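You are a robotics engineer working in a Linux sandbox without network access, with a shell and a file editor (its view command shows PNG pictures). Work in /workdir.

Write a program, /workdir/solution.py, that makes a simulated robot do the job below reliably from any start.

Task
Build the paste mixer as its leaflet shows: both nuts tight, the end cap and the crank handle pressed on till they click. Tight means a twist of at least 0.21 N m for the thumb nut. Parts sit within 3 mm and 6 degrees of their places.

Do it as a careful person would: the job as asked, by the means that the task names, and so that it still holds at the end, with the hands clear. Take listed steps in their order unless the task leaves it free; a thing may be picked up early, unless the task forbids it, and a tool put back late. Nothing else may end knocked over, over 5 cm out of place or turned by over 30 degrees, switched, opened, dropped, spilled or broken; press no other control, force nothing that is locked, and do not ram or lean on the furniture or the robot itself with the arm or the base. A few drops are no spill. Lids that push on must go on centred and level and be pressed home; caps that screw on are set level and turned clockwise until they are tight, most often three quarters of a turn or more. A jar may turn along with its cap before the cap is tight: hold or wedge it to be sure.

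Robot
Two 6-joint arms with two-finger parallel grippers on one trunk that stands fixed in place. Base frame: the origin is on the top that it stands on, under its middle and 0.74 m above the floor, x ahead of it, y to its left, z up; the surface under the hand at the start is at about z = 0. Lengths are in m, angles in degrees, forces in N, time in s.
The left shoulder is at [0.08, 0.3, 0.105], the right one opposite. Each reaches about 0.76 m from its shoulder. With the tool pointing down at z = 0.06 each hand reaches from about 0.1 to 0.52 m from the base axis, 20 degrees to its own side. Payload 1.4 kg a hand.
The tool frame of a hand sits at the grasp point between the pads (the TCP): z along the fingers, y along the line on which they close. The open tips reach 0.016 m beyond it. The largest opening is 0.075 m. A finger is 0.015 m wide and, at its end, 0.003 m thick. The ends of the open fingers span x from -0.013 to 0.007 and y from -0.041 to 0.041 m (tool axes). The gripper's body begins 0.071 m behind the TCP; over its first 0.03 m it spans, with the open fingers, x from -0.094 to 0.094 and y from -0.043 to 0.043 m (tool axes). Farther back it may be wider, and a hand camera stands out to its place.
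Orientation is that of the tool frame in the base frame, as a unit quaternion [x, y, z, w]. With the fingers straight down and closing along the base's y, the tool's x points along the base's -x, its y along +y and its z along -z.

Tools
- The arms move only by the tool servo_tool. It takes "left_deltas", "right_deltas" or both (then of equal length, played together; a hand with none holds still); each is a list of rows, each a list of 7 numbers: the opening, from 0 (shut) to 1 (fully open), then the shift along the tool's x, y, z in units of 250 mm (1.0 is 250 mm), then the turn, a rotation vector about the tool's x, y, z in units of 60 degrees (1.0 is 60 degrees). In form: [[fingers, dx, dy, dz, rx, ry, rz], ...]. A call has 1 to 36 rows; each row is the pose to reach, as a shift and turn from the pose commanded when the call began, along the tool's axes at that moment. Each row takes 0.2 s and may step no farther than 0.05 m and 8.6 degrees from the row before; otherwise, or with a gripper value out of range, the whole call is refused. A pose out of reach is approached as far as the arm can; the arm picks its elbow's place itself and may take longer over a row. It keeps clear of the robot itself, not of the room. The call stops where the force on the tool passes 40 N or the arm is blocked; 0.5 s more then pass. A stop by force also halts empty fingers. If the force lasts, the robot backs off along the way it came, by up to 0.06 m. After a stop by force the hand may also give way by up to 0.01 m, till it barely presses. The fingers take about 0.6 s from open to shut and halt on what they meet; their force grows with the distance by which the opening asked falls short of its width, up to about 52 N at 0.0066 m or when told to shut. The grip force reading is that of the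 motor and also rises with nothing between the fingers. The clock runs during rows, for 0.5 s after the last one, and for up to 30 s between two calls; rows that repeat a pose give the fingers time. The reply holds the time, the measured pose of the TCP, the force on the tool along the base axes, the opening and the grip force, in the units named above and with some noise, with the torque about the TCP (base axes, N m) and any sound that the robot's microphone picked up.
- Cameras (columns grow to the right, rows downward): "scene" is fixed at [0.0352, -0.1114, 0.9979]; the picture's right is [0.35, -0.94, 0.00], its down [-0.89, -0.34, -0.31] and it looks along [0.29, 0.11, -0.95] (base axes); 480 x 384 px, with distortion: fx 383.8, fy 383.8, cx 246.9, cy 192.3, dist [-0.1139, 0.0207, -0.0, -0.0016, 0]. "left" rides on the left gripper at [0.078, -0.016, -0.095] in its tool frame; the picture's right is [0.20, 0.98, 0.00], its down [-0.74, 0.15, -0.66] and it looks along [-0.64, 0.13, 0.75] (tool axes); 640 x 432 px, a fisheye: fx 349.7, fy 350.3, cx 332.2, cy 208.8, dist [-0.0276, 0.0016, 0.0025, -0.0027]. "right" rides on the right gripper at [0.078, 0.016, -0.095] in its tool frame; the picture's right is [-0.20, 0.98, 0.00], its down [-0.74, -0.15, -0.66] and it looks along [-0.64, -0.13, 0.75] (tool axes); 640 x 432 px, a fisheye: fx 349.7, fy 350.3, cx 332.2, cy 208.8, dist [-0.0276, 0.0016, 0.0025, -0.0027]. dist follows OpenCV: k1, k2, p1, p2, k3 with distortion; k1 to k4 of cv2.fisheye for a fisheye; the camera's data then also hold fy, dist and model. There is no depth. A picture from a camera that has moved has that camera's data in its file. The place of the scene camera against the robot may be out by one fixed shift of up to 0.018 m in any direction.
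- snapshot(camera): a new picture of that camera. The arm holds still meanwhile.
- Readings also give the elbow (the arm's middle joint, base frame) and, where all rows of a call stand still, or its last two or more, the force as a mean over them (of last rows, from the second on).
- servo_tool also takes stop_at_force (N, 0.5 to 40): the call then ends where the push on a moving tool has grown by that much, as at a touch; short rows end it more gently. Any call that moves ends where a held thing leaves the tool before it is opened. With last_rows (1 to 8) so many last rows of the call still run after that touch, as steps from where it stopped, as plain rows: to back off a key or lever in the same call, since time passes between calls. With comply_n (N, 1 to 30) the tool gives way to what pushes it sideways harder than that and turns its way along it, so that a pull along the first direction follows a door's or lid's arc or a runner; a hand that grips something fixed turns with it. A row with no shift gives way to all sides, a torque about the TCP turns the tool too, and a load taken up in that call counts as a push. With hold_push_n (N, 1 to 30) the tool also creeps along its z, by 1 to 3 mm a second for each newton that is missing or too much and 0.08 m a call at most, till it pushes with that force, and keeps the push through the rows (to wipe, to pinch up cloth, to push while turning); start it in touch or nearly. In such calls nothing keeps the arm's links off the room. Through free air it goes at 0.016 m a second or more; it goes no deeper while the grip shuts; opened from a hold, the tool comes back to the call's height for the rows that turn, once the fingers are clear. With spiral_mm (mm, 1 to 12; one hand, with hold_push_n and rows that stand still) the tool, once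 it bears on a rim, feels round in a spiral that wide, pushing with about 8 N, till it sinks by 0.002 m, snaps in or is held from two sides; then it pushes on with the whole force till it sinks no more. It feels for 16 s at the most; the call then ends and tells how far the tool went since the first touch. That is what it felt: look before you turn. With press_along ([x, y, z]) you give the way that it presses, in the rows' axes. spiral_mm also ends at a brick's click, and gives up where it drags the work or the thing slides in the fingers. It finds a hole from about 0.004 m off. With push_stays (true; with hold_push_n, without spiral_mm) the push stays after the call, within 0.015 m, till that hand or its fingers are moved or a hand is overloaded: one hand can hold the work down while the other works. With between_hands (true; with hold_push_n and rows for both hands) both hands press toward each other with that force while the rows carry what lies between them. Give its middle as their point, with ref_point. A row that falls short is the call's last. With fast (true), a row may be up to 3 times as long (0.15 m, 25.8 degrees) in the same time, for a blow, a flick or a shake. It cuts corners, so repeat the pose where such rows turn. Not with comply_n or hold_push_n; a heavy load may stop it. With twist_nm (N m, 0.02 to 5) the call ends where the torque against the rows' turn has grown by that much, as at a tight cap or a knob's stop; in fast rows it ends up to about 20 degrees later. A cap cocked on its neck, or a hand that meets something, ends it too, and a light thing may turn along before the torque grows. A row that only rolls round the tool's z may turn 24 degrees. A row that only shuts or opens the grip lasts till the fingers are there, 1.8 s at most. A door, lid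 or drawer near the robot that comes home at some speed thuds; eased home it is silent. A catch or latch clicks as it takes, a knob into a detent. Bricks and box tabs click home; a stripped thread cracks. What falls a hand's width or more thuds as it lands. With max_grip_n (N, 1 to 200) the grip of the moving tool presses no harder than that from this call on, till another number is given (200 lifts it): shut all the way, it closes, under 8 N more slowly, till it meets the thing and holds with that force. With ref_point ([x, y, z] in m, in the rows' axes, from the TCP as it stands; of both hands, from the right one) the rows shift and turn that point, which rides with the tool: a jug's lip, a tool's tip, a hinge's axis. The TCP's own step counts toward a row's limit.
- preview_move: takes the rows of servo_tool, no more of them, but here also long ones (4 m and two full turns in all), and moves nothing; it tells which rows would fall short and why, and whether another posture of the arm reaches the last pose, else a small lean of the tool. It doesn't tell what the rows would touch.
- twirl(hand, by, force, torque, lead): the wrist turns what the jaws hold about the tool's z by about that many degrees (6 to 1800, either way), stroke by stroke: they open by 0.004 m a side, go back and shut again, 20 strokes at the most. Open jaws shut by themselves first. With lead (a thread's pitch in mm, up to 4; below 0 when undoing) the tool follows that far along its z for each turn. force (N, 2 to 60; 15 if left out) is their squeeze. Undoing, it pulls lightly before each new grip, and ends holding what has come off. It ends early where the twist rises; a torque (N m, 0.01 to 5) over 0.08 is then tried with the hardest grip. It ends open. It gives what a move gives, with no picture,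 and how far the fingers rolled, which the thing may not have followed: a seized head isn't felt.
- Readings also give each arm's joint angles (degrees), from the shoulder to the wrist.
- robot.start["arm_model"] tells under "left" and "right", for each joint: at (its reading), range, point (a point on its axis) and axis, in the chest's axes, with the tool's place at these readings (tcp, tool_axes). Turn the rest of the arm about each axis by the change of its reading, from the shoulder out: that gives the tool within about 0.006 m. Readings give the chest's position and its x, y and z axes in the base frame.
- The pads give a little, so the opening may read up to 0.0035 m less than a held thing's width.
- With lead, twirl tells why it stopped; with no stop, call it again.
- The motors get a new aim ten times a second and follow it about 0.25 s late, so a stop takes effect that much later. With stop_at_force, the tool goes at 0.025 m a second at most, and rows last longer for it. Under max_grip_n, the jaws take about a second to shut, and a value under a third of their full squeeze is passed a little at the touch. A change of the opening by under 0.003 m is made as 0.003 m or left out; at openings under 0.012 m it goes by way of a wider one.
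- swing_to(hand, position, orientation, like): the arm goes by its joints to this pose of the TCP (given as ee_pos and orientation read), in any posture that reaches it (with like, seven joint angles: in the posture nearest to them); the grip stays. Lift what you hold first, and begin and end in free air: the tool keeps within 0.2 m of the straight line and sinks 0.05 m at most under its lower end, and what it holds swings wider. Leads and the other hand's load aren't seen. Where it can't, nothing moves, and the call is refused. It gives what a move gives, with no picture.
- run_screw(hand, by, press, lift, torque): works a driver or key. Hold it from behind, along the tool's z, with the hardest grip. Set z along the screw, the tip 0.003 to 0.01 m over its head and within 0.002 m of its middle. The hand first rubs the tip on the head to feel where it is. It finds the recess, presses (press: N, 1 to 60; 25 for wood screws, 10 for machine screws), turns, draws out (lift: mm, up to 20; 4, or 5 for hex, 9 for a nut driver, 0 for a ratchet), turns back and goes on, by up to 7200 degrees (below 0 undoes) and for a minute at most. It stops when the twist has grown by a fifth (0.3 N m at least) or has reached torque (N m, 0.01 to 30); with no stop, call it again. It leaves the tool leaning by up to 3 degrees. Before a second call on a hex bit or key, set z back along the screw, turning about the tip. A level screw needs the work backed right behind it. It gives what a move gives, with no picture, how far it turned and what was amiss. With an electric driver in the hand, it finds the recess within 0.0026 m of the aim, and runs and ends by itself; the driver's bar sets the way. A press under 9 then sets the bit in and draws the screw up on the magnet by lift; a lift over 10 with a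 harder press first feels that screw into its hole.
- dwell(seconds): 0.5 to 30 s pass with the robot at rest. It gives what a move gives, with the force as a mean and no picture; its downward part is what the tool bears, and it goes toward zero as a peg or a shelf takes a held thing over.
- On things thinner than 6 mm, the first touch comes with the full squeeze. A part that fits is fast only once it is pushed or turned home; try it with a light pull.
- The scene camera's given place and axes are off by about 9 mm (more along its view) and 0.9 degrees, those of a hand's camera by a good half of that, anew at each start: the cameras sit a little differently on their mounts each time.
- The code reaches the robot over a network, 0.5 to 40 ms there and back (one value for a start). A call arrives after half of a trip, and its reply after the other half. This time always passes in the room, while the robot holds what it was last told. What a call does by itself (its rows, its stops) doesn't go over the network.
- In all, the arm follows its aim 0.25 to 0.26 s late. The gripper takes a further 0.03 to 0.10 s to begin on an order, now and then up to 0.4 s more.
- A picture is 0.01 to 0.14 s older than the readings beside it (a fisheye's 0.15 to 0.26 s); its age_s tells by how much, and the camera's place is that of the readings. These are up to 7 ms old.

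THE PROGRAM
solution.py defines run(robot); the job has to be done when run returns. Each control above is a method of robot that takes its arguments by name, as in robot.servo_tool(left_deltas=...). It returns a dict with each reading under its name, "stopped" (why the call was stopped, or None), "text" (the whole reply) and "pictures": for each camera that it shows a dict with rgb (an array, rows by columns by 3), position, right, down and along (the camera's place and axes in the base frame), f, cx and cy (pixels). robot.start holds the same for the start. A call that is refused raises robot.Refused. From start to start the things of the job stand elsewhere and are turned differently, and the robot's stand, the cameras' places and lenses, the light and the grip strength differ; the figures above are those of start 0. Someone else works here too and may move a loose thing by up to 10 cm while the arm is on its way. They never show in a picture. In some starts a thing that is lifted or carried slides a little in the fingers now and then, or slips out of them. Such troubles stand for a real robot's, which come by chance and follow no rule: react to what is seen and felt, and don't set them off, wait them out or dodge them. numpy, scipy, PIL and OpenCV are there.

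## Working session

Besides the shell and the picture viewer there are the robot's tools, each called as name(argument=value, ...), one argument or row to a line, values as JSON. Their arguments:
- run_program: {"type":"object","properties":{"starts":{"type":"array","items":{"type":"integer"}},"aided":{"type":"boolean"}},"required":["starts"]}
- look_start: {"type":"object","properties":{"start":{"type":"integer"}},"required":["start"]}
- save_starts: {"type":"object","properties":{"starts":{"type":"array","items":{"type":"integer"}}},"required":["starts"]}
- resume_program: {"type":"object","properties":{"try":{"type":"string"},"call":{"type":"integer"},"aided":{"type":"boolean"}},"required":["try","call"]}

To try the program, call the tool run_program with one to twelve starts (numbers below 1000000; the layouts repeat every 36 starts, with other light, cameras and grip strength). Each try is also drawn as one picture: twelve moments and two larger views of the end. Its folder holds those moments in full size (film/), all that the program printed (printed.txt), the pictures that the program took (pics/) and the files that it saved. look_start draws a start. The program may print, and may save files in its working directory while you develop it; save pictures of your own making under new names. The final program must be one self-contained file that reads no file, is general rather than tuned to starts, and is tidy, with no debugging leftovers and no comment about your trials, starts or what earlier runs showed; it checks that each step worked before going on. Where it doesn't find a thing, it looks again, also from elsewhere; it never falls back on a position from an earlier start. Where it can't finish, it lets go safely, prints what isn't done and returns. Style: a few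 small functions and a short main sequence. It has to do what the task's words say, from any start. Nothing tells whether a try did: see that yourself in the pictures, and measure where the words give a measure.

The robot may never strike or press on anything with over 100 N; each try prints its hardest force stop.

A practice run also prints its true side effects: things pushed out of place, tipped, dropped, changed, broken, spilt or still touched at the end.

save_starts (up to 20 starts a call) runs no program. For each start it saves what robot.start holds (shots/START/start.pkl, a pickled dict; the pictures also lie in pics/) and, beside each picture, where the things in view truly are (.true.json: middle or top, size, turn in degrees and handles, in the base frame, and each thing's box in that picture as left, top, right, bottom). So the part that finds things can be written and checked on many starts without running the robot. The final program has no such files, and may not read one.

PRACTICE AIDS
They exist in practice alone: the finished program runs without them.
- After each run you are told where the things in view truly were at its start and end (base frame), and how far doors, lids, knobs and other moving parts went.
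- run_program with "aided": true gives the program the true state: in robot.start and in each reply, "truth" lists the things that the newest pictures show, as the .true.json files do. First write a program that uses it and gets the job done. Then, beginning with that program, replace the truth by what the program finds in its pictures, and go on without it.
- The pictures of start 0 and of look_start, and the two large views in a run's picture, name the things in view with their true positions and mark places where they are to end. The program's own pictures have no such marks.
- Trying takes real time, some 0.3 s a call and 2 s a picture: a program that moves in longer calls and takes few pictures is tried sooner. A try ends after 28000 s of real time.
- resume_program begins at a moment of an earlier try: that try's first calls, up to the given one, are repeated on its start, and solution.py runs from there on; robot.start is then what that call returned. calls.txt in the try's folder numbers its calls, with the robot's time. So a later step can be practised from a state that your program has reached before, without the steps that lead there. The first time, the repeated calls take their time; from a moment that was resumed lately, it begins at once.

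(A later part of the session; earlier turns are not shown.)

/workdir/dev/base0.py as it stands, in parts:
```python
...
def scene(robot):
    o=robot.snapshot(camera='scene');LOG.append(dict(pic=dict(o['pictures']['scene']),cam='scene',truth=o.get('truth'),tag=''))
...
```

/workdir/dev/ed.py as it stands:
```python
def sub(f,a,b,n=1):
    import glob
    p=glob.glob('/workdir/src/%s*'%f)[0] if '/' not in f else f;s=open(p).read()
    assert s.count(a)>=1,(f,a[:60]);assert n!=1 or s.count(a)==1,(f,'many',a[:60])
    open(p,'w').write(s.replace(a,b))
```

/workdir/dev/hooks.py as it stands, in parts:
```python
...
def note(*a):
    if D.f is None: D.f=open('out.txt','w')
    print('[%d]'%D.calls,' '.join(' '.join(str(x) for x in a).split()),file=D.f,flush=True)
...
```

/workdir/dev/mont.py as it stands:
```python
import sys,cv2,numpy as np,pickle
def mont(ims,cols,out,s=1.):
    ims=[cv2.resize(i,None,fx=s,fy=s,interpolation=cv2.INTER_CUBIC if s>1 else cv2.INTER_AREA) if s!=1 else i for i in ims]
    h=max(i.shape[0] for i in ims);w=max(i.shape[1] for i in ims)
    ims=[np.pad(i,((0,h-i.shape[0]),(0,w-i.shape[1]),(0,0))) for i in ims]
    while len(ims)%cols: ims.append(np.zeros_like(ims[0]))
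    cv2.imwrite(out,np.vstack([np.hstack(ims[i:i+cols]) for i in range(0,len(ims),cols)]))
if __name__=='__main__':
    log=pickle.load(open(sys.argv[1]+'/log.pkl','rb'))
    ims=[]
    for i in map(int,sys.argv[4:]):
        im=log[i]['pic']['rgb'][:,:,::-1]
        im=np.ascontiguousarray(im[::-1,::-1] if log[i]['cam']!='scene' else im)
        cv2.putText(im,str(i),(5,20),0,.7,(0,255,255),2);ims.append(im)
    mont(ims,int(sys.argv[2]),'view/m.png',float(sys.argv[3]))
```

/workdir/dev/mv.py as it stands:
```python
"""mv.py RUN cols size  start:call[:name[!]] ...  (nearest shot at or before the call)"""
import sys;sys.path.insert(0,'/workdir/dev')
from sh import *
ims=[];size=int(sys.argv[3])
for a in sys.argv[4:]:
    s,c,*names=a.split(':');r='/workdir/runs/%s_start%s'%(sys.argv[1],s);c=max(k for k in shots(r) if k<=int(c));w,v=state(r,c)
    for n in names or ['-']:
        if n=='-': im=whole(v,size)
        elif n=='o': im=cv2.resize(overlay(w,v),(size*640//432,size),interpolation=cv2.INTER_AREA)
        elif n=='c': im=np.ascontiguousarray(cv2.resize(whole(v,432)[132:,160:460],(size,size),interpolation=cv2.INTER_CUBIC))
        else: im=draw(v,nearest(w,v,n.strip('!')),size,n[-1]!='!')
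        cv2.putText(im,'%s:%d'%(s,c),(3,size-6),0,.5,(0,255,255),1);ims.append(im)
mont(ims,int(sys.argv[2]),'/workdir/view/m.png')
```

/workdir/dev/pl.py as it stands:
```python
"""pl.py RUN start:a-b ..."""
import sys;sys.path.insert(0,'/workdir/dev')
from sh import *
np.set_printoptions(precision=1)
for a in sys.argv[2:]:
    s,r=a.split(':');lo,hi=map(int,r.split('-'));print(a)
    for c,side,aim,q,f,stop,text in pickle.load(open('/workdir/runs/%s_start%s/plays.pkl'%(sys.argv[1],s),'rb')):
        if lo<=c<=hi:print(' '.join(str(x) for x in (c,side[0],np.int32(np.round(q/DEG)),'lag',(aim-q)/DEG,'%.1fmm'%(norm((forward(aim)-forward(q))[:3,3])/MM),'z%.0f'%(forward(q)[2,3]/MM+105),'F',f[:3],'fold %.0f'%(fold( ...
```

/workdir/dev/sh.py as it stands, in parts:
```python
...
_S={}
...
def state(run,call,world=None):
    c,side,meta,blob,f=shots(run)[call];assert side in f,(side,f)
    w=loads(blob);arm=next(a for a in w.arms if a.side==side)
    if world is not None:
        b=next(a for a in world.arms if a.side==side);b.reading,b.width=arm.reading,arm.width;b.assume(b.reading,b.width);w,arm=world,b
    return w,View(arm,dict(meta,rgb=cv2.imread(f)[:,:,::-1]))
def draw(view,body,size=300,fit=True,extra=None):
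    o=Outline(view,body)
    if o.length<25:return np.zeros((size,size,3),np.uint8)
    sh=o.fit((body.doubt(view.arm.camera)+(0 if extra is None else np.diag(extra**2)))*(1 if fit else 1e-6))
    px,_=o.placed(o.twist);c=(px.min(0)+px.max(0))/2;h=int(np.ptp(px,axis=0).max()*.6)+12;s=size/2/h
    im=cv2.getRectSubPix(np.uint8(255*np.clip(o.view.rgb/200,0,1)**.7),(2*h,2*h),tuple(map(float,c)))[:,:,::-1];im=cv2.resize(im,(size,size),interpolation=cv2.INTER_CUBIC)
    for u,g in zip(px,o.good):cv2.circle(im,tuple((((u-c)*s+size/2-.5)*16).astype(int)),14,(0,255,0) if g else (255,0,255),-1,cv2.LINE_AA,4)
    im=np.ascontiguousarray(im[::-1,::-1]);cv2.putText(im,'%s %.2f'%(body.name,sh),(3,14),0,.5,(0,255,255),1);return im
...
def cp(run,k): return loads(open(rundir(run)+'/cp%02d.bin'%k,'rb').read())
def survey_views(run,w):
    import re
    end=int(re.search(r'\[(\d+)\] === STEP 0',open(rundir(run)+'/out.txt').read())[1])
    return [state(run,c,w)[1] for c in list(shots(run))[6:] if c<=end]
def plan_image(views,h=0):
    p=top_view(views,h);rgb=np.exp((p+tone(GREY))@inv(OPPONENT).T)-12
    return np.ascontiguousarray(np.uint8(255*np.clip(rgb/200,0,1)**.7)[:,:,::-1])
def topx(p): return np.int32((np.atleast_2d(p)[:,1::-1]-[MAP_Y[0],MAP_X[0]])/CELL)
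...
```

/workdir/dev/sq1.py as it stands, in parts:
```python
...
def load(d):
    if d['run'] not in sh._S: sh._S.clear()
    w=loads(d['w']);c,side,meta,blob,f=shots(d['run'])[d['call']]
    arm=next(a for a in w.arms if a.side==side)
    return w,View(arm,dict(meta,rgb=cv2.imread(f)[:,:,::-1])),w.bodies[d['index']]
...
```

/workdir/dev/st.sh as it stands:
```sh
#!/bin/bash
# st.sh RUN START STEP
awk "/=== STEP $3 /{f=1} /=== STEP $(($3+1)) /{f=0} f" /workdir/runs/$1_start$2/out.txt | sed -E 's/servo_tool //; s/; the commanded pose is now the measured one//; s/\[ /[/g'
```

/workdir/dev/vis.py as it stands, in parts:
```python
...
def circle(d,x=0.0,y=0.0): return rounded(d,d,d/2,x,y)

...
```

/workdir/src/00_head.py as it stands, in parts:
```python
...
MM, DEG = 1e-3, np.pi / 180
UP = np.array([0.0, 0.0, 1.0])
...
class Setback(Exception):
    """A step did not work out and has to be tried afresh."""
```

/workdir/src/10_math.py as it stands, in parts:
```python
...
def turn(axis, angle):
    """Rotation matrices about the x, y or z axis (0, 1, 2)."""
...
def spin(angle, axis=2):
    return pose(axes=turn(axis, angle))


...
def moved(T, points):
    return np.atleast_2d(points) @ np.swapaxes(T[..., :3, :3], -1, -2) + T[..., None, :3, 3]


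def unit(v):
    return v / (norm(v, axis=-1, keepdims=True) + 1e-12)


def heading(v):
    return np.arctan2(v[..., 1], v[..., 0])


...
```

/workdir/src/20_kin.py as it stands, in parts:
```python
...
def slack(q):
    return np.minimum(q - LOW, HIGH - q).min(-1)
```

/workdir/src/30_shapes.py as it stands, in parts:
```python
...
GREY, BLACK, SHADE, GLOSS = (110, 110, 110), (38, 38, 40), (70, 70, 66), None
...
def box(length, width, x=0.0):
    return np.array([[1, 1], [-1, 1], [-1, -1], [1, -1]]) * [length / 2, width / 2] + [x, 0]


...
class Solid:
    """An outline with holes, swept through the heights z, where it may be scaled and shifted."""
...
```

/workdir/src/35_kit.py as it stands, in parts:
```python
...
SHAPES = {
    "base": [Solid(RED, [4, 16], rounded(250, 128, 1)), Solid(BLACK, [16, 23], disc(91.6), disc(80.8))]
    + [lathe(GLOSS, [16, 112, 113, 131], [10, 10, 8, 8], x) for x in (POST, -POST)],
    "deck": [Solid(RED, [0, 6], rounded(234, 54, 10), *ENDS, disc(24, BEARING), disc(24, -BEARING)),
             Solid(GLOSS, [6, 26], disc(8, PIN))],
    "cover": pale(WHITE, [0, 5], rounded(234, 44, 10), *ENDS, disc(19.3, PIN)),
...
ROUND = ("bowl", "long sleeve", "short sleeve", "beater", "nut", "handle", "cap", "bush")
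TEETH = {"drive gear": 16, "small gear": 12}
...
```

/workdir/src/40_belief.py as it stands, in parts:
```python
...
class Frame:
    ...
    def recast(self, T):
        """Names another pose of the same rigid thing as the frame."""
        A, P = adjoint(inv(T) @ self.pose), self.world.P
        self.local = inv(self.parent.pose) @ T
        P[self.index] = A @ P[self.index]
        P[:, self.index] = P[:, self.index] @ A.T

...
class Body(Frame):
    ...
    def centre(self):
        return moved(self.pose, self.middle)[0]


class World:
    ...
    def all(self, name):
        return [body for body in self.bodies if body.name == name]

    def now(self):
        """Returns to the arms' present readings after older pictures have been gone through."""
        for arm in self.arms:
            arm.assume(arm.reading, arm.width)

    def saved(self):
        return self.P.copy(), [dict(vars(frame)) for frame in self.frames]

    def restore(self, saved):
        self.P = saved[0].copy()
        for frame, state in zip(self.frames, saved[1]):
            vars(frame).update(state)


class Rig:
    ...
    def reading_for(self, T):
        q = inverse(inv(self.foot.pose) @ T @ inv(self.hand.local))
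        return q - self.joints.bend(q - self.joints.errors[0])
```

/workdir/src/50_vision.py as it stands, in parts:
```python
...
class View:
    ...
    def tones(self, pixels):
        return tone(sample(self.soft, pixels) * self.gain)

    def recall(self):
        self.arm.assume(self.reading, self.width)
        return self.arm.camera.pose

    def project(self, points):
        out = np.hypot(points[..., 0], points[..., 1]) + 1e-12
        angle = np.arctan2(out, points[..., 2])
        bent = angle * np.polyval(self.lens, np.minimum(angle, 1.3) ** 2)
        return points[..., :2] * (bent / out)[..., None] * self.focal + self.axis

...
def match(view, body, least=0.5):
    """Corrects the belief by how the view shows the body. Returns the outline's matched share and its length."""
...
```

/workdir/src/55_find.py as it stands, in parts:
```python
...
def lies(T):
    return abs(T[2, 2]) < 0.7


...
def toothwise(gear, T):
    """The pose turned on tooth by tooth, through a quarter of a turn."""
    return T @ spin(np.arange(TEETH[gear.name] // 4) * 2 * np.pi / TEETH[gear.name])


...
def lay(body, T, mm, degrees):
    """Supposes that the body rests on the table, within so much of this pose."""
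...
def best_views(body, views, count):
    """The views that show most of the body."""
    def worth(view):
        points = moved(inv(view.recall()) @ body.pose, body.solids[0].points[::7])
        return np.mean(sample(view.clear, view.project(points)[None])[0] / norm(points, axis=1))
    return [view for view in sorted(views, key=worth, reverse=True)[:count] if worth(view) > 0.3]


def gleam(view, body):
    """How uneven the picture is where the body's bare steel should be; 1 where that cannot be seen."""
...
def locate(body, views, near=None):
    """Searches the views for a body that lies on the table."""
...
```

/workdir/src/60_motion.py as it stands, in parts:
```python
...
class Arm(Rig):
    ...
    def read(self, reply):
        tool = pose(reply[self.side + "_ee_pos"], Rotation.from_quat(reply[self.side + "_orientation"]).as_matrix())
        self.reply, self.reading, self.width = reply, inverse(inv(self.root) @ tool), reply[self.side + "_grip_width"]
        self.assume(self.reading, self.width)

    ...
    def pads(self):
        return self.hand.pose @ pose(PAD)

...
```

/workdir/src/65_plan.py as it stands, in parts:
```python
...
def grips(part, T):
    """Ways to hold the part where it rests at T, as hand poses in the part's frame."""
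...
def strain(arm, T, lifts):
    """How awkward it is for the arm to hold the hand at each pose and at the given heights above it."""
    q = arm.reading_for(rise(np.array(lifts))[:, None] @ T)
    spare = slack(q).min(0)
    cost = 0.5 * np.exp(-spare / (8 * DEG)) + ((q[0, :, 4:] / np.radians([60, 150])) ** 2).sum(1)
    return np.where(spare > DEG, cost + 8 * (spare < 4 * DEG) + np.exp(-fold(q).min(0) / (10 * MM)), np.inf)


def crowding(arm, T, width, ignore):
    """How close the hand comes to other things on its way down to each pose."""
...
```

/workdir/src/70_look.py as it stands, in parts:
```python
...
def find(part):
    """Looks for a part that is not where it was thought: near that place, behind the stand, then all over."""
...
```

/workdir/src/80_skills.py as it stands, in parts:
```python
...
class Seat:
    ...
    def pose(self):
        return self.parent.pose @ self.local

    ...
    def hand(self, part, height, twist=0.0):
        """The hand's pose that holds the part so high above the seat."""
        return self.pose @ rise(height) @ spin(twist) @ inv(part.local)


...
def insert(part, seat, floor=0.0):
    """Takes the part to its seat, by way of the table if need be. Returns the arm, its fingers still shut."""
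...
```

```bash
cd /workdir; cat > dev/t5.py <<'E'
import sys,re;sys.path.insert(0,'/workdir/dev')
from sh import *
import sh
for s in range(24):
    run='/workdir/runs/%s_start%d'%('026' if s<12 else '024',s)
    txt=open(run+'/out.txt').read()
    if '=== STEP 3' not in txt: continue
    txt=txt.split('=== STEP 2')[1].split('=== STEP 3')[0]
    c,wd,e,t=re.findall(r'\[(\d+)\] held .* w ([\d.]+).*err \[(.*)\] tilt \d+/(\d+)',txt)[-1]
    w,v=state(run,int(c));b=v.arm.load;base=w.all('base')[0];match(v,base)
    e=base.pose[:3,:3]@np.array(e.split(),float)*MM
    true=b.centre-e;r=unit((b.centre-v.arm.pads[:3,3])*[1,1,0]);tg=np.cross(UP,r);d=true-v.arm.pads[:3,3];H=v.arm.hand.pose[:3,:3]
    print(s,v.arm.side,'dir %4.0f'%(heading(r)/DEG),'radial %.1f tang %.1f padz %.1f'%(d@r/MM,d@tg/MM*np.sign(H[:,0]@tg),24-d[2]/MM),'tilt',t,'w',wd,'lean r %.0f t %.0f'%(np.arcsin(H[:,2]@r)/DEG,np.arcsin(H[2,0])/DEG))
    sh._S.clear()
E
python3 dev/t5.py; python3 - <<'E'
import json,glob
for f in glob.glob('/workdir/shots/0/pics/*scene.true.json'):
    j=json.load(open(f))
    for t in (j if isinstance(j,list) else j.get('things',j.get('truth'))):
        if 'bowl' in t['name']:print(t)
E
```

```text
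0 left dir    2 radial 51.3 tang -7.3 padz 32.4 tilt 3 w 4.8 lean r 17 t -0
1 right dir   -4 radial 51.6 tang -5.3 padz 35.5 tilt 3 w 4.3 lean r 16 t 0
2 left dir -120 radial 50.8 tang -5.1 padz 32.8 tilt 4 w 4.7 lean r 17 t 0
3 right dir  -15 radial 51.8 tang -4.3 padz 32.3 tilt 3 w 4.6 lean r 17 t -10
4 right dir   -6 radial 51.1 tang -4.4 padz 36.9 tilt 2 w 3.6 lean r 16 t -9
5 right dir  -15 radial 51.6 tang -4.2 padz 32.0 tilt 3 w 4.6 lean r 16 t -10
6 left dir -120 radial 50.3 tang -7.1 padz 31.5 tilt 5 w 4.6 lean r 17 t -0
7 right dir   -1 radial 51.5 tang -3.7 padz 34.3 tilt 2 w 4.1 lean r 16 t -9
8 left dir    1 radial 50.6 tang -6.0 padz 33.0 tilt 4 w 4.6 lean r 16 t 0
9 left dir    1 radial 51.9 tang -5.7 padz 34.4 tilt 5 w 3.8 lean r 17 t -0
10 right dir  -16 radial 51.9 tang -4.4 padz 33.0 tilt 3 w 4.7 lean r 16 t -9
11 left dir -119 radial 50.6 tang -5.7 padz 31.8 tilt 4 w 4.5 lean r 17 t -0
12 left dir   -2 radial 50.4 tang -7.4 padz 31.7 tilt 3 w 4.8 lean r 16 t -0
14 left dir -114 radial 51.1 tang -4.0 padz 32.7 tilt 4 w 4.7 lean r 17 t -0
15 left dir    5 radial 51.8 tang -6.0 padz 33.1 tilt 3 w 4.8 lean r 17 t 0
16 left dir    0 radial 50.0 tang -6.1 padz 33.3 tilt 4 w 4.6 lean r 17 t -0
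17 left dir   15 radial 51.0 tang -3.1 padz 34.4 tilt 4 w 3.3 lean r 16 t -9
18 left dir    0 radial 50.7 tang -5.4 padz 32.2 tilt 5 w 4.6 lean r 16 t 0
19 left dir    3 radial 52.0 tang -6.1 padz 33.0 tilt 4 w 4.0 lean r 17 t -0
20 left dir   13 radial 51.2 tang -5.1 padz 33.4 tilt 4 w 4.4 lean r 17 t -0
21 left dir    2 radial 51.3 tang -5.7 padz 34.7 tilt 4 w 3.8 lean r 17 t 0
22 right dir   -1 radial 51.0 tang -4.0 padz 35.3 tilt 2 w 3.2 lean r 16 t -10
23 right dir   -2 radial 51.8 tang -2.8 padz 33.8 tilt 3 w 4.3 lean r 16 t -9
{'name': 'mixer bowl', 'centre': [0.278, 0.436, 0.024], 'size': [0.114, 0.112, 0.048], 'yaw': 8.0, 'tilt': 0, 'foot_top_z': [0.0, 0.048], 'box': [96, 122, 111, 160]}
```

```bash
cd /workdir; cat > dev/t5.py <<'E'
import sys;sys.path.insert(0,'/workdir/dev')
from sh import *
import sh
run='/workdir/runs/026_start5'
w=cp(run,0);V=survey_views(run,w)
cap=w.all('cap')[0];print(cap.pose)
ims=[draw(v,cap,300) for v in best_views(cap,V,4)]
for b in w.bodies:
    if b.name in('obstacle','leaflet','stand'):print(b.name,b.centre/MM,b.size/MM)
im=plan_image(V,0.007)
for b in w.bodies:
    if b.name=='obstacle':
        for u in topx(moved(b.pose,b.solids[0].points[::3])):cv2.circle(im,tuple(map(int,u)),0,(0,255,0))
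im=cv2.resize(im[::-1,::-1],None,fx=2,fy=2);r=np.hstack(ims);r=np.pad(r,((0,0),(0,im.shape[1]-r.shape[1]),(0,0)))
cv2.imwrite('view/m.png',np.vstack([im,r]))
w=cp(run,16);cap=w.all('cap')[0];a=w.arms[1];held=grips(cap,cap.pose);T=cap.pose@held
st=strain(a,T,[0,.04]);print(len(held),np.isfinite(st).sum(),np.sort(slack(a.reading_for(T))/DEG)[-10:]);print(crowding(a,T[np.isfinite(st)],.029,[cap]))
E
python3 dev/t5.py
```

```text
[[-0.   -0.04 -1.    0.61]
 [-0.   -1.    0.04 -0.33]
 [-1.    0.    0.    0.01]
 [ 0.    0.    0.    1.  ]]
stand [ 469.01 -311.13   31.  ] [110.  38.  62.]
leaflet [666.56  -1.48 132.51] [420. 197. 265.]
obstacle [  0.   0. 300.] [119.86 119.86 600.  ]
obstacle [300. 615. 450.] [ 200. 1600.  900.]
obstacle [ 60. 300.  80.] [ 99.88 204.   160.  ]
obstacle [  60. -300.   80.] [ 99.88 204.   160.  ]
obstacle [865.81   0.   450.  ] [ 200. 1600.  900.]
obstacle [ 476.25 -652.5    50.  ] [ 62.5  95.  100. ]
obstacle [ 287.5 -675.    50. ] [ 65.  50. 100.]
obstacle [600. -55.   6.] [30. 55. 12.]
obstacle [ 496.25 -316.25    6.  ] [  7.5 107.5  12. ]
obstacle [450. 235.   6.] [25. 60. 12.]
obstacle [440.  137.5   6. ] [20. 65. 12.]
obstacle [ 265.   -636.25    6.  ] [55.  47.5 12. ]
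126 24 [61.71 64.35 64.58 65.4  66.09 66.98 69.28 69.51 70.54 70.79]
[inf inf inf inf inf inf inf inf inf inf inf inf inf inf inf inf inf inf inf inf inf inf inf inf]
```

View /workdir/view/m.png

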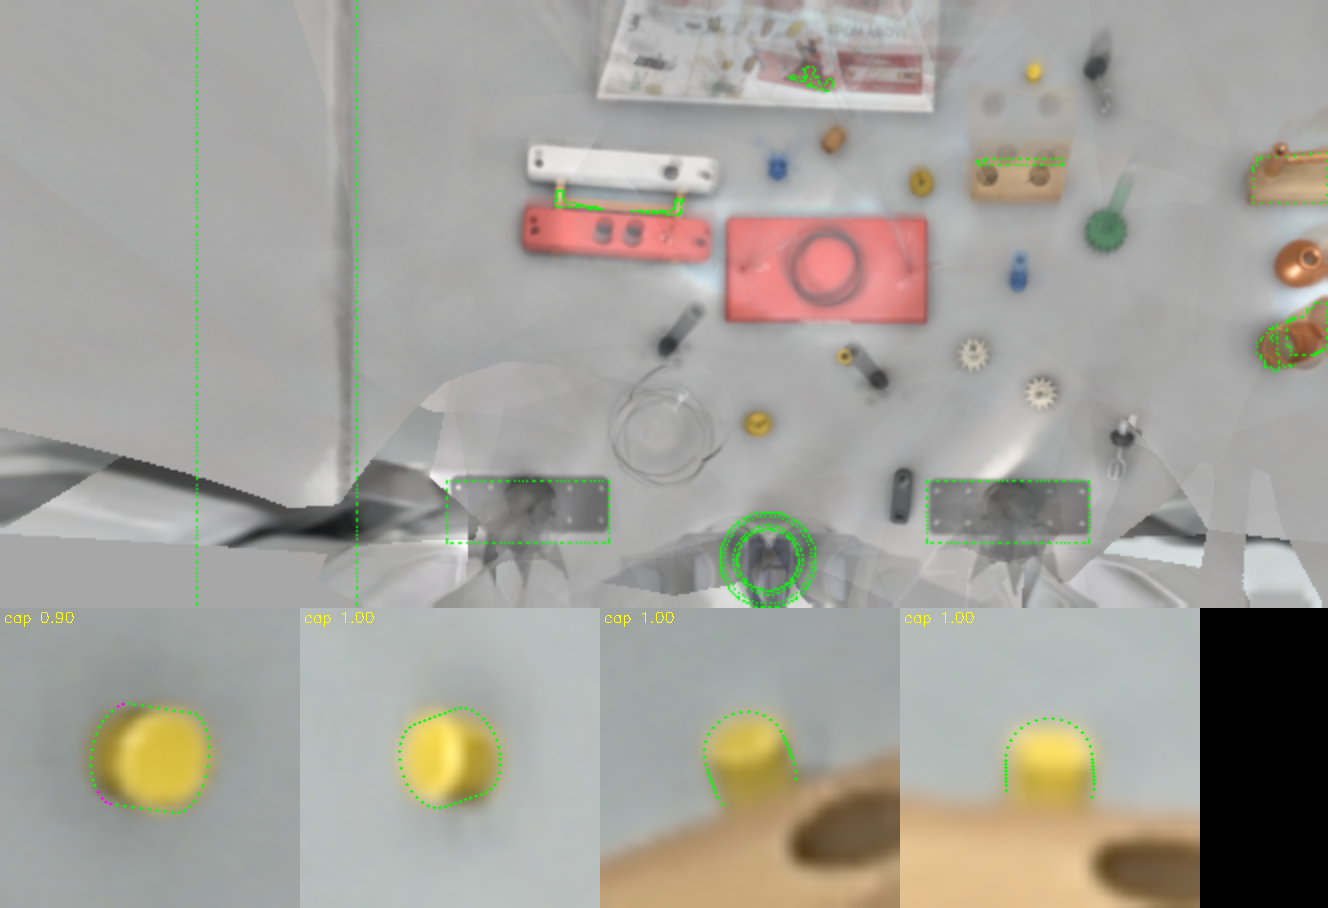

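```bash
cd /workdir; cat > dev/t5.py <<'E'
import sys,re;sys.path.insert(0,'/workdir/dev')
from sh import *
import sh
im=np.full((760,1400,3),255,np.uint8)
P=lambda p:(int(700-p[1]*1000),int(720-p[0]*1000))
for s in range(24):
    run='/workdir/runs/%s_start%d'%('026' if s<12 else '024',s)
    w=cp(run,0);st=w.all('stand')[0];lf=w.all('leaflet')[0]
    far=[]
    for b in w.bodies:
        if b.name in SHAPES and b.name not in('leaflet',):
            if not b.known: far.append(('MISSING',b.name));continue
            cv2.putText(im,''.join(x[:2] for x in b.name.split()),P(b.centre),0,.35,(0,0,200) if b.name in('stand','base') else (0,120,0) if b.name in('deck','cover','bowl') else (0,0,0))
            if b.name!='stand' and(b.centre[0]>.52 or b.centre[0]<.15) or lies(b.pose) and b.name not in('beater','handle'):far.append((b.name,*np.int32(b.centre[:2]/MM).tolist(),'L'*int(lies(b.pose))))
    print(s,'stand',np.int32(st.centre[:2]/MM),'leaf',np.int32(lf.pose[:2,3]/MM),far)
for p in([.06,.3],[.06,-.3],[0,0]):cv2.circle(im,P(p),50,(200,0,0))
cv2.imwrite('view/m.png',im)
E
python3 dev/t5.py; cat dev/pt.py
```

```text
0 stand [ 466 -107] leaf [568 103] [('beater', 530, -170, 'L')]
1 stand [ 455 -259] leaf [538  25] [('bowl', 141, 127, ''), ('drive gear', 600, -257, ''), ('long sleeve', 136, -20, ''), ('short sleeve', 122, 27, ''), ('small gear', 104, -107, ''), ('handle', 137, -196, 'L')]
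2 stand [ 424 -107] leaf [519 119] [('long sleeve', 127, 126, ''), ('crank', 122, -55, ''), ('MISSING', 'small gear'), ('cap', 544, -143, 'L')]
3 stand [ 479 -254] leaf [579 -29] [('long sleeve', 560, 294, ''), ('cap', 525, -348, '')]
4 stand [ 466 -304] leaf [552 -42] [('long sleeve', 95, -46, ''), ('small gear', 149, -95, '')]
5 stand [ 469 -311] leaf [573   2] [('crank', 77, -168, ''), ('beater', 135, -442, 'L'), ('beater', 594, -418, 'L'), ('handle', 521, -82, 'L'), ('cap', 604, -333, 'L')]
6 stand [ 461 -107] leaf [556 101] [('bush', 116, 41, '')]
7 stand [ 464 -250] leaf [560 -41] [('small gear', 139, -232, '')]
8 stand [ 475 -200] leaf [556  35] [('beater', 125, -128, 'L'), ('small gear', 572, -218, ''), ('nut', 106, -74, '')]
9 stand [ 462 -104] leaf [543 173] [('long sleeve', 96, 71, ''), ('nut', 113, 176, ''), ('handle', 549, -143, 'L')]
10 stand [ 470 -302] leaf [564 -35] [('drive gear', 85, -60, ''), ('crank', 553, -380, ''), ('cap', 135, -158, '')]
11 stand [ 463 -209] leaf [545  60] [('crank', 543, -203, ''), ('short sleeve', 142, 102, ''), ('small gear', 134, -162, '')]
12 stand [ 471 -158] leaf [556  77] [('long sleeve', 145, -39, ''), ('nut', 540, -208, ''), ('bush', 80, -6, '')]
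13 stand [466  -6] leaf [557 196] [('drive gear', 94, 118, ''), ('short sleeve', 134, -97, ''), ('beater', 149, 0, 'L'), ('cap', 148, 296, 'L')]
14 stand [ 467 -107] leaf [567  89] [('drive gear', 90, -145, ''), ('nut', 99, 49, '')]
15 stand [ 467 -108] leaf [566 145] [('crank', 535, -155, ''), ('small gear', 60, -146, ''), ('small gear', 126, -63, ''), ('cap', 296, -302, 'L'), ('bush', 136, -3, '')]
16 stand [ 459 -204] leaf [550  24] [('short sleeve', 95, -129, ''), ('cap', 329, -400, 'L')]
17 stand [ 473 -105] leaf [576 144] [('drive gear', 579, -172, ''), ('long sleeve', 522, 113, ''), ('cap', 240, -127, 'L')]
18 stand [463  97] leaf [557 332] [('bowl', 147, 494, ''), ('beater', 583, 67, 'L'), ('beater', 104, 165, 'L'), ('small gear', 96, 62, '')]
19 stand [ 472 -203] leaf [578 127] [('drive gear', 524, -352, ''), ('long sleeve', 127, 177, ''), ('crank', 523, -22, ''), ('small gear', 118, -112, ''), ('cap', 457, 95, 'L')]
20 stand [ 469 -104] leaf [558 134] [('drive gear', 49, -111, ''), ('small gear', 539, -170, ''), ('cap', 57, 63, 'L')]
21 stand [ 459 -159] leaf [555 154] [('short sleeve', 139, -143, ''), ('small gear', 582, -122, ''), ('nut', 134, -81, ''), ('cap', 415, 46, 'L')]
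22 stand [ 465 -302] leaf [553 -50] [('short sleeve', 93, -149, ''), ('small gear', 573, -303, ''), ('bush', 149, -51, '')]
23 stand [ 470 -212] leaf [575 -21] [('crank', 41, -118, '')]
"""planning test: each part at the places where any part was seen in the other layouts"""
import sys;sys.path.insert(0,'/workdir/dev')
from sh import *
import sh
log=[];sh.note=lambda *a:log.append(a)
runs=['024_start%d'%s for s in range(12,24)]
spots=[]
for r in runs:
    w=cp(r,0);spots+=[b.centre*[1,1,0] for b in w.bodies if b.name in GRIPS and b.known and b.name not in('deck','cover','bowl')]
spots=np.array(spots);N=int(sys.argv[1]);names=[a.replace('_',' ') for a in sys.argv[3:]];rng=np.random.default_rng(1);out=[]
def plan(p,seat):
    try:plan_carry(p,seat.turns(),seat.depth)
    except Setback:return np.inf
    return float(log[-1][3].split()[1])
for r in runs[int(sys.argv[2])::2]:
    w=cp(r,0);line=[];w.all('obstacle')[0].solids=[lathe(GLOSS,[0,60,61,600],[120,120,76,76])]
    for k,(name,skill,seat) in enumerate(steps(w)):
        p=min([b for b in w.all(name) if not b.fitted],key=lambda b:norm(b.centre-seat.pose[:3,3]))
        if name=='cap':p.local=pose(p.centre*[1,1,0])
        if not N: line.append('%.0f'%plan(p,seat)+'s'*bool(log[-1][4]))
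        elif name in names and k not in(1,6,9,11,14):
            free=cv2.distanceTransform(np.uint8(w.area&~taken(p)),cv2.DIST_L2,5)*CELL;n=0
            while n<N:
                T=spin(rng.uniform(0,7))@RESTS[name][0];T=pose(spots[rng.integers(len(spots))]-moved(T,p.middle)[0]*[1,1,0])@T
                c=np.int32((moved(T,np.vstack([s.points for s in p.solids]))[:,:2]-[MAP_X[0],MAP_Y[0]])/CELL)
                if free[c[:,0],c[:,1]].min()<.012:continue
                n+=1;p.local=T;c=plan(p,seat);out.append((name,c))
                if c>18:print(r[9:],name,p.centre,'%.0f'%(heading(T[:3,2 if lies(T) else 0])/DEG),'cost %.0f'%c,'stand',(p.centre-w.all('stand')[0].centre)[:2],flush=True)
        p.parent,p.local,p.fitted=seat.parent,seat.local,True
    if line:print(r,*line,flush=True)
for n in names:
    c=np.array([x[1] for x in out if x[0]==n]);print(n,len(c),'inf',np.isinf(c).sum(),'>18',(c>18).sum())
```

View /workdir/view/m.png

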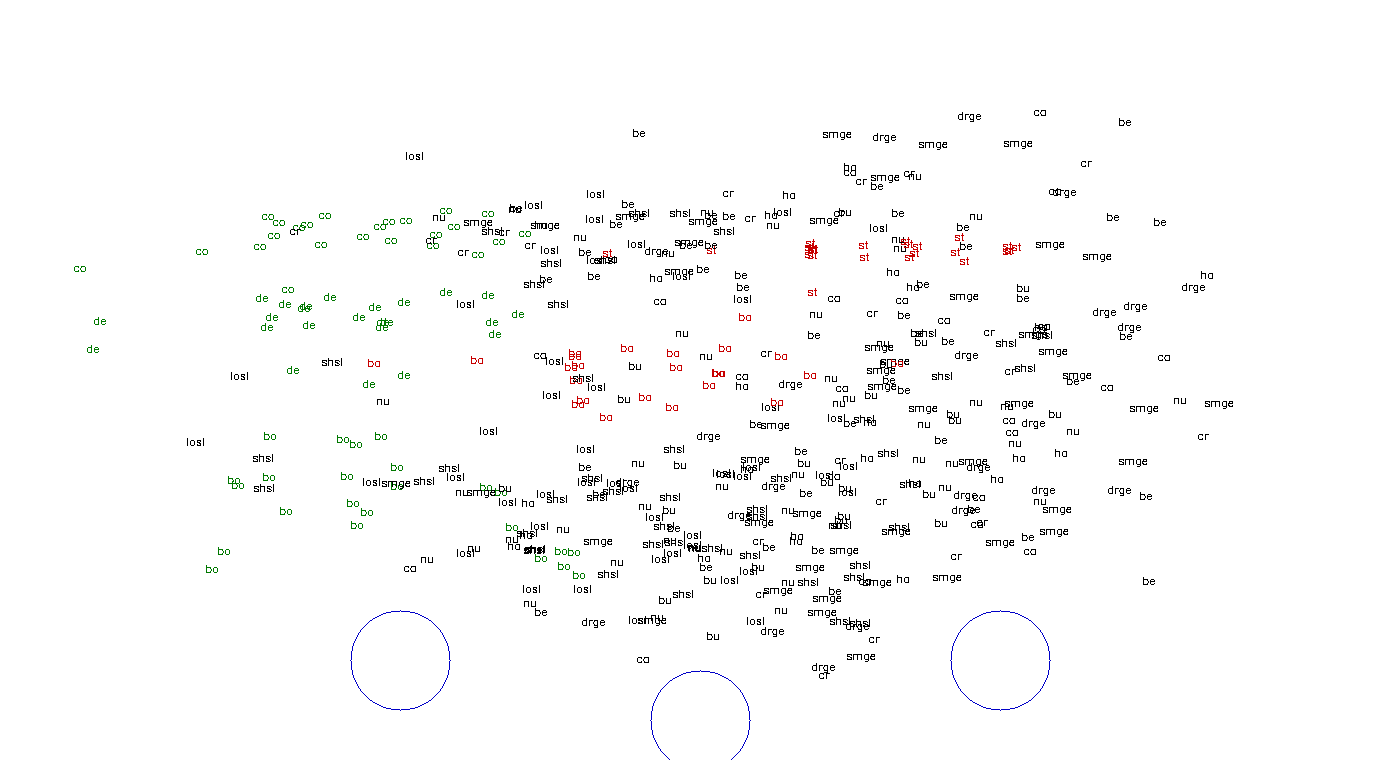

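```bash
cd /workdir; cp -r src bak/src_026; cat dev/ed.py; grep -h "locate" runs/026_start*/out.txt | awk '{ for(i=3;i<=NF;i++) if ($i ~ /^[01]\.[0-9]+$/) { if ($i<0.72) print; break } }' | cut -c1-120
python3 - <<'E'
import sys;sys.path.insert(0,'/workdir/dev')
from ed import sub
sub('35','''TEETH = {"drive gear": 16, "small gear": 12}
FAINT = {"small gear": 0.75, "bowl": 0.75, "bush": 0.8}''','''GEARS = ("drive gear", "small gear")
SQUARES = {"drive gear": (Solid(GREY, [49, 59], box(10, 10)), 4), "small gear": (Solid(GREY, [18.9, 19], box(8.8, 8.8)), 3),
           "beater": (Solid(GREY, [64, 83], box(8, 8)), 6)}
FAINT = {"small gear": 0.75, "bowl": 0.75, "bush": 0.84}''')
sub('55','''def toothwise(gear, T):
    """The pose turned on tooth by tooth, through a quarter of a turn."""
    return T @ spin(np.arange(TEETH[gear.name] // 4) * 2 * np.pi / TEETH[gear.name])


''','')
sub('55','''    if body.name in TEETH and not lies(T):
        return toothwise(body, T)
''','')
sub('55','(body.name in ROUND or body.name in TEETH)','body.name in ROUND + GEARS')
sub('55','''            score *= min(1, *(gleam(view, body) / 0.05 for view in views)) ** 0.2
''','''            score *= min(1, *(gleam(view, body) / 0.05 for view in views)) ** 0.2
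        if body.name == "cap" and lies(T):
            score *= 0.8
''')
sub('55','''    """Searches the views for a body that lies on the table."""
    body.known, best, found = False, 0.0, None''','''    """Searches the views for a body on the table, and returns how well it matched. A poor match is only suspected."""
    body.known, best, found = False, 0.0, body.pose''')
sub('55','''    if best > 0.6:
        lay(body, found, 2, 3)
        for view in best_views(body, views, 6):
            match(view, body)
    return body.known''','''    lay(body, found, 2, 3)
    body.known = best > 0.6
    for view in best_views(body, views, 6 * body.known):
        match(view, body)
    return best * body.known


def tell_apart(twins, views):
    """Locates two parts that look alike in either order, and keeps the better outcome."""
    world = twins[0].world
    before, outcomes = world.saved(), []
    for order in (twins, twins[::-1]):
        world.restore(before)
        outcomes.append((sum(locate(body, views) for body in order), world.saved()))
    world.restore(max(outcomes, key=lambda outcome: outcome[0])[1])


def sight_square(view, part):
    """Tells how the square of a gear or beater is turned, by the edges in the picture that run along its own."""
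    square, count = SQUARES[part.name]
    options, scores = part.pose @ spin(np.arange(count) * np.pi / 2 / count), np.r_[0.08, np.zeros(count - 1)]
    for k, T in enumerate(inv(view.recall()) @ options):
        seen = np.einsum("nij,nj->ni", square.faces, inv(T)[:3, 3] - square.points).max(1) > 0
        at, ahead = (view.project(moved(T, (square.points + d)[seen])) for d in (0, square.tangents))
        run, around = 1.5 * unit(ahead - at), at + np.indices((3, 3)).reshape(2, -1).T[:, None] - 1
        across, along = (norm(view.tones(around + d) - view.tones(around - d), axis=-1) for d in (run[:, ::-1] * [1, -1], run))
        scores[k] += np.mean((across - along) / (across + along + 0.05), 1).max()
    note("  square", ["%.2f" % s for s in scores], "CHANGED" * bool(scores.argmax()))  #DEV
    part.recast(options[scores.argmax()])''')
sub('70','''    for body in world.bodies:
        if not body.known:
            locate(body, views)
''','''    twins = world.all("cap") + world.all("bush")
    for body in world.bodies:
        if not body.known and body not in twins:
            locate(body, views)
    tell_apart(twins, views)
''')
sub('70','''near that place, behind the stand, then all over."""
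    world, before = part.world, part.centre
    places = [before * [1, 1, 0]] if part.known else []''','''near that place, behind the stand, then all over."""
    world, before = part.world, part.centre
    places = [before * [1, 1, 0]] if norm(before[:2]) > 50 * MM else []''')
sub('65','''    if not np.isfinite(cost):
        raise Setback("no grip reaches the " + part.name)''','''    if not np.isfinite(cost):
        find(part)
        raise Setback("no grip reaches the " + part.name)''')
sub('80','''            raise Setback("the %s was not where it had been seen" % part.name)
    arm.settle''','''            raise Setback("the %s was not where it had been seen" % part.name)
        if part.name in GEARS:
            sight_square(arm.view, part)
    arm.settle''')
sub('80','''        arm.world.now()
    note("FITTED"''','''        arm.world.now()
    elif part.name in SQUARES:
        sight_square(arm.view, part)
    note("FITTED"''')
E
```

```text
def sub(f,a,b,n=1):
    import glob
    p=glob.glob('/workdir/src/%s*'%f)[0] if '/' not in f else f;s=open(p).read()
    assert s.count(a)>=1,(f,a[:60]);assert n!=1 or s.count(a)==1,(f,'many',a[:60])
    open(p,'w').write(s.replace(a,b))
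[115] locate drive gear 0.71 (array([230. , -62.4, 0. ]), False)
[115] locate small gear 0.0 None
[115] locate nut 0.64 (array([177. , 37.1, 0. ]), False)
[115] locate bush 0.69 (array([ 200.3, -137.5, 0. ]), False)
[264] locate bowl 0.0 None
```

```bash
cd /workdir; dev/st.sh 026 5 15 | grep -v " rub " | cut -c1-200 | head -50; echo; dev/st.sh 026 10 3 | cut -c1-200 | head -20; echo; dev/st.sh 026 10 6 | cut -c1-200
```

```text
[949] === STEP 15 crank t 1031 real 1529 cpu 54
[949] plan crank left cost 5.8 stop 16 tilt 0
[951] !! None [('left hand out of reach, approached as far as the arm can', 'row 32 (row 32: the arm would meet the other arm; short by 0.014 m and 3.0 degrees)')]
[951] SETBACK out of reach
[951] plan crank left cost 5.7 stop 7 tilt 0
[953] drift [-5.5 -3. -4.1 0.1 -0.1 -0. ]
[954] after [-0.9 0.4 3.4 -0.4 -0.1 0.1]
[957] seen 0.79
[958] !! None [('left hand out of reach, approached as far as the arm can', "row 2 (row 2: the arm would meet the robot's body; short by 0.007 m and 0.0 degrees)")]
[959] SETBACK something is in the arm's way
[959] plan crank left cost 6.9 stop 14 tilt 30
[960] !! None [('left hand out of reach, approached as far as the arm can', 'row 3 (row 3: the arm would meet the other arm; short by 0.011 m and 7.0 degrees)')]
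[960] SETBACK out of reach
[960] plan crank left cost 8.5 stop 24 tilt 30
[961] drift [-0.2 0.3 0.6 -0.3 0.1 -0.3]
[962] after [0.6 -0.1 0.5 -0.3 0.3 0.1]
[965] seen 0.98
[968] seen 0.91
[974] gripped crank width 6.5 off [-1.2 -0.5 -0.8] | err [1.8 1.8 -1. ] tilt 0/0 dyaw 1
[977] held 0.94 [-0.7 -0.3 -1. 0.2 0.7 0.4] w 6.5 mixer 0.88 | err [1.2 1.3 1.1] tilt 2/1 dyaw 1
[989] plan crank right cost 2.3 2 tilt 20
[994] seen 1.00
[997] seen 0.98
[1004] gripped crank width 21.3 off [-0.7 -0.9 -1.1] | err [0.3 -0.7 -0.5] tilt 0/0 dyaw 0
[1007] held 0.96 [-0.4 -0.1 -0.6 0.3 -0.6 0.3] w 21.3 mixer 1.00 | err [-1.2 -0.6 0.5] tilt 0/0 dyaw -0
[1011] held 0.86 [0.1 -0.1 -0.1 0.2 0. 0.2] w 21.3 mixer 0.85 | err [-0.1 1.2 -0.1] tilt 0/1 dyaw 0
[1011] parent 0.97 [61.3 -0. 13.9 0.1 -0. -0.2] | err [-0.3 0.6 0.9] tilt 0/0 dyaw -0
[1016] held 0.86 [0. -0. -0.1 0.1 0. 0.1] w 21.3 mixer 0.83 | err [-0.4 0.5 -0.3] tilt 0/0 dyaw -0
[1016] parent 0.72 [61.3 0.1 13.9 0.1 -0. -0.2] | err [-0.3 0.7 0.9] tilt 0/0 dyaw -0
[1024] sunk [0.1 1.2 -1.2] twist 0 [1.3, -0.2, 2.1] | err [-0.1 0.7 0.1] tilt 0/0 dyaw -0
[1029] FITTED crank 0.69 [1.2 0.5 -0.9 0.3 0.4 -0.5] | err [-1.9 1. 1.4] tilt 1/5 dyaw -0

[250] === STEP 3 deck t 272 real 312 cpu 27
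[250] plan deck left cost 5.1 3 tilt 40
[256] seen 0.96
[259] seen 0.93
[266] gripped deck width 53.3 off [-0.3 0.8 -0.3] | err [-1.6 -3.5 0.8] tilt 0/0 dyaw 0
[269] held 0.94 [0.2 0.1 -0.2 0.3 0. -0.1] w 53.3 mixer 1.00 | err [-0.7 -3.4 1.1] tilt 1/1 dyaw -0
[271] SETBACK something is in the arm's way
[274] SETBACK something is in the arm's way
[277] SETBACK something is in the arm's way
[290] plan deck right cost 2.9 2 tilt 10
[295] seen 0.97
[298] jolt base 0.47 -> 0.74
[298] seen 0.99
[304] gripped deck width 53.6 off [-0.5 0.1 -1.5] | err [-1.7 -0.4 0.8] tilt 0/0 dyaw 1
[307] held 0.98 [0.2 -0.1 -0.2 -0. 0.1 0. ] w 53.6 mixer 0.83 | err [-2.1 -0.6 1.1] tilt 1/1 dyaw 1
[311] held 0.99 [0.1 0. -0. 0. -0. -0. ] w 53.6 mixer 1.00 | err [-0. -0.6 0.9] tilt 1/1 dyaw 0
[316] held 0.99 [0.1 -0. -0. -0.1 -0. -0. ] w 53.6 mixer 1.00 | err [-0.1 -0.3 0.9] tilt 1/1 dyaw 0
[329] sunk [0.2 0.4 0.6] twist 0 [1.2, 0.8, 2.4] | err [0.2 0.3 0.6] tilt 0/0 dyaw 1
[333] FITTED deck 0.93 [0.6 0.3 0.6 0.2 0.2 -0.3] | err [0.6 0.3 0.6] tilt 0/0 dyaw 1

[440] === STEP 6 beater t 464 real 519 cpu 38
[440] plan beater right cost 9.2 stop 19 tilt 93
[444] seen 0.73
[447] seen 0.58
[450] SETBACK something is in the arm's way
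[450] plan beater right cost 10.6 stop 22 tilt 108
[455] seen 0.09
[465] locate beater 0.79 (array([253.2, -472.9, 8.2]), True)
[465] SETBACK the beater was not where it had been seen
[465] plan beater right cost 10.6 stop 23 tilt 108
[469] seen 0.76
[472] seen 0.17
[482] locate beater 0.97 (array([256.7, -470.5, 8.3]), True)
[482] SETBACK the beater was not where it had been seen
[482] plan beater right cost 9.3 stop 18 tilt 84
[486] seen 0.76
[489] seen 0.72
[498] gripped beater width 24.2 off [0. 0.1 -1.3] | err [-0.1 -3.8 -0. ] tilt 84/83 dyaw 31
[501] jolt beater 0.37 -> 0.72
[501] jolt beater 0.72 -> 0.72
[501] held 0.72 [-6.3 -0. -0.7 0. -4.1 -0.2] w 23.9 mixer 1.00 | err [1.2 0.9 3.6] tilt 88/84 dyaw 26
[501] SETBACK the beater sits badly in the fingers
[507] !! stopped in row 1 (right hand): the held thing left the tool
[511] plan beater right cost 3.7 2 tilt 48
[513] drift [-0.5 1.3 1.4 -0.4 0.6 0. ]
[514] after [-0.5 1.1 1. -0.2 0.3 -0. ]
[517] seen 0.84
[520] seen 0.80
[526] gripped beater width 9.9 off [-0. -0.2 -1.1] | err [3.1 -0.5 -0.3] tilt 83/81 dyaw 10
[529] held 0.81 [-0.6 -0.2 -0.8 0.2 -0.5 -0.3] w 9.9 mixer 1.00 | err [2.5 0.3 -0.1] tilt 82/81 dyaw 10
[533] held 0.77 [-0. -0. -0.1 0.1 -0. -0. ] w 9.9 mixer 0.94 | err [-0.5 2.3 -0.6] tilt 1/1 dyaw 1
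[538] held 0.73 [0. -0. -0.1 0. -0. 0.1] w 9.9 mixer 0.84 | err [-0.3 2.6 -0.2] tilt 0/1 dyaw -0
[554] sunk [1.8 -3.7 -0.3] twist 0 [0.5, 0.2, 3.7] | err [-0.2 2.5 -0.3] tilt 1/2 dyaw 1
[558] FITTED beater 0.73 [0.9 -3. -0.7 -1.2 0. -0.1] | err [0.3 1.4 -0.7] tilt 1/0 dyaw 1
```

```bash
cd /workdir; python3 dev/pl.py 026 10:269-279 | cut -c1-220; python3 dev/pl.py 026 10:447-450 | cut -c1-220; head -40 runs/026_start2/out.txt | cut -c1-200; python3 dev/mv.py 026 3 330 10:444:o 10:447:o 10:455:o 10:489:o 10:497:o 10:501:o
```

```text
10:269-279
270 l [-53 46 37 63 23 31] lag [-0.9 -0.2 -0.6 -2.6 1.4 -0.4] 19.0mm z159 F [-5.7 9.4 -6.1] fold 174 
271 l [-53 47 35 66 22 31] lag [ 0.1 0.1 -1.5 -0.4 0.5 -0. ] 10.0mm z156 F [ 6.3 -6.4 2.9] fold 166 
272 l [-53 51 27 73 22 32] lag [-0.2 -0.5 -0.7 -1. 0.1 -0.3] 11.8mm z156 F [-3.9 5.2 -4.9] fold 144 
273 l [ 14 -2 132 11 -4 -3] lag [-0. 0.1 -0.6 -2.1 -0.1 -0.3] 13.2mm z43 F [-3.5 -1.9 -2. ] fold 74 
274 l [ 14 -2 132 13 -4 -3] lag [-0. -0.4 -0.8 -1.5 -0.1 -0. ] 14.5mm z38 F [ 5.1 1.1 -2.4] fold 65 
275 l [ 14 -2 131 17 -3 -3] lag [-0.2 -0.3 -0.9 -1.2 -0.2 -0.1] 13.7mm z39 F [ 2.4 0.1 -2.1] fold 55 
276 l [-27 13 115 15 17 22] lag [-0.1 -0.6 -0.6 -1.3 0.7 0.2] 13.7mm z43 F [-5.9 1.9 -2.7] fold 150 
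277 l [-27 13 115 17 16 22] lag [ 0.1 -0.7 -0.2 -1. 0.4 0.1] 9.9mm z40 F [ 1.3 -0.5 -1.9] fold 145 
278 l [-27 13 114 20 16 22] lag [ 0.1 -0.8 -0.4 -1. 0.3 0.1] 12.4mm z40 F [ 2.5 0.2 -2.9] fold 138 
279 l [-38 48 60 40 27 36] lag [-0. -0.9 0.3 -1.6 0.6 0.3] 11.2mm z47 F [ 6.8 -3.2 -1.9] fold 249 
10:447-450
448 r [-50 11 120 69 -14 -28] lag [-0. 0.6 0.7 -2.1 -0.3 0.3] 8.0mm z35 F [-0.7 -0.5 4.8] fold -6 
449 r [-50 11 121 69 -14 -28] lag [ 0.1 0.8 0.6 -2.6 -0.3 0.4] 9.8mm z35 F [-1. 0.2 4.3] fold -7 
450 r [-50 11 120 70 -14 -28] lag [ 0.1 -0.5 -0.3 0.1 0.1 -0. ] 2.9mm z38 F [-0.1 -1.5 -1.3] fold -7 
[4] fingers [0.9 1. ]
[7] fingers [1. 1.]
[10] fingers [1. 1.]
[15] fingers [1. 1.]
[18] fingers [0.8 1. ]
[21] fingers [0.9 1. ]
[105] base [0.8 0.9 0.9 0.8 0.7 1. 0.4 1. 0.9 0.9 1. 1. 1. 0.7 1. 1. 1. 0.8]
[105] leaflet [1. 1. 1. 0.8 1. 1. 0.8 1. 0.9 1. 1. 1. 0.4 1. 1. 1. 1. 1. ]
[115] locate deck 0.95 (array([346.8, 414.3, 12.5]), False)
[115] locate cover 0.98 (array([427.8, 418.3, 11.5]), False)
[115] locate stand 0.9 (array([ 424.2, -106.5, -0. ]), False)
[115] locate bowl 1.06 (array([192.3, 349.7, -0. ]), False)
[115] locate drive gear 0.71 (array([230. , -62.4, 0. ]), False)
[115] locate long sleeve 0.99 (array([412.8, 243.9, -0. ]), False)
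[115] locate long sleeve 0.96 (array([127.7, 126.7, -0. ]), False)
[115] locate crank 0.89 (array([140.5, -44.8, 0. ]), False)
[115] locate short sleeve 0.99 (array([228.2, 445.6, -0. ]), False)
[115] locate short sleeve 0.98 (array([167.1, 175.1, 0. ]), False)
[115] locate beater 0.98 (array([454. , -37.2, 8.1]), True)
[115] locate beater 0.93 (array([405.1, 134.5, 8.1]), True)
[115] locate small gear 1.07 (array([ 355.2, -181.1, 0. ]), False)
[115] locate small gear 0.0 None
[115] locate nut 0.97 (array([ 338.5, -124.3, 0. ]), False)
[115] locate nut 0.64 (array([177. , 37.1, 0. ]), False)
[115] locate handle 0.99 (array([325.4, -21.5, 11.1]), True)
[115] locate cap 0.77 (array([ 551.7, -142.7, 8.9]), True)
[115] locate bush 0.69 (array([ 200.3, -137.5, 0. ]), False)
[115] === STEP 0 long sleeve t 138 real 232 cpu 27
[115] plan long sleeve right cost 4.3 2 tilt 50
[119] seen 0.74
[122] seen 0.69
[128] gripped long sleeve width 19.1 off [-0.9 0.3 -1.4] | err [-2.5 2.7 -0.4] tilt 0/0
[131] held 1.00 [-0.2 -0.1 0.4 -0.1 -1.1 0.1] w 19.1 mixer 1.00 | err [-3. 0.1 1.1] tilt 1/0
[135] held 0.97 [-0. -0. 0. -0. 0. 0.] w 19.1 mixer 1.00 | err [-2.7 2.2 1.5] tilt 0/1
[141] held 0.97 [-0. -0. 0. -0. 0. -0.] w 19.1 mixer 1.00 | err [-2.9 2.2 2.1] tilt 0/1
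[158] sunk [ 2.5 5.1 40.7] twist 0 [0.7, 1.9, 0.5] | err [-4.5 2. 1.7] tilt 2/1
[159] rub [ 4. 4.1 39.8 1. -0.8 -0.5]
[160] rub [ 2. 4. 39.2 0.8 -0.7 0. ]
[161] rub [ 4.4 3.4 38.4 0.7 -0.6 -0.4]
[164] sunk [ 2.5 4.9 28.9] twist 0 [1.2, 2.5, 0.4] | err [-4.3 2.2 1.9] tilt 1/1
```

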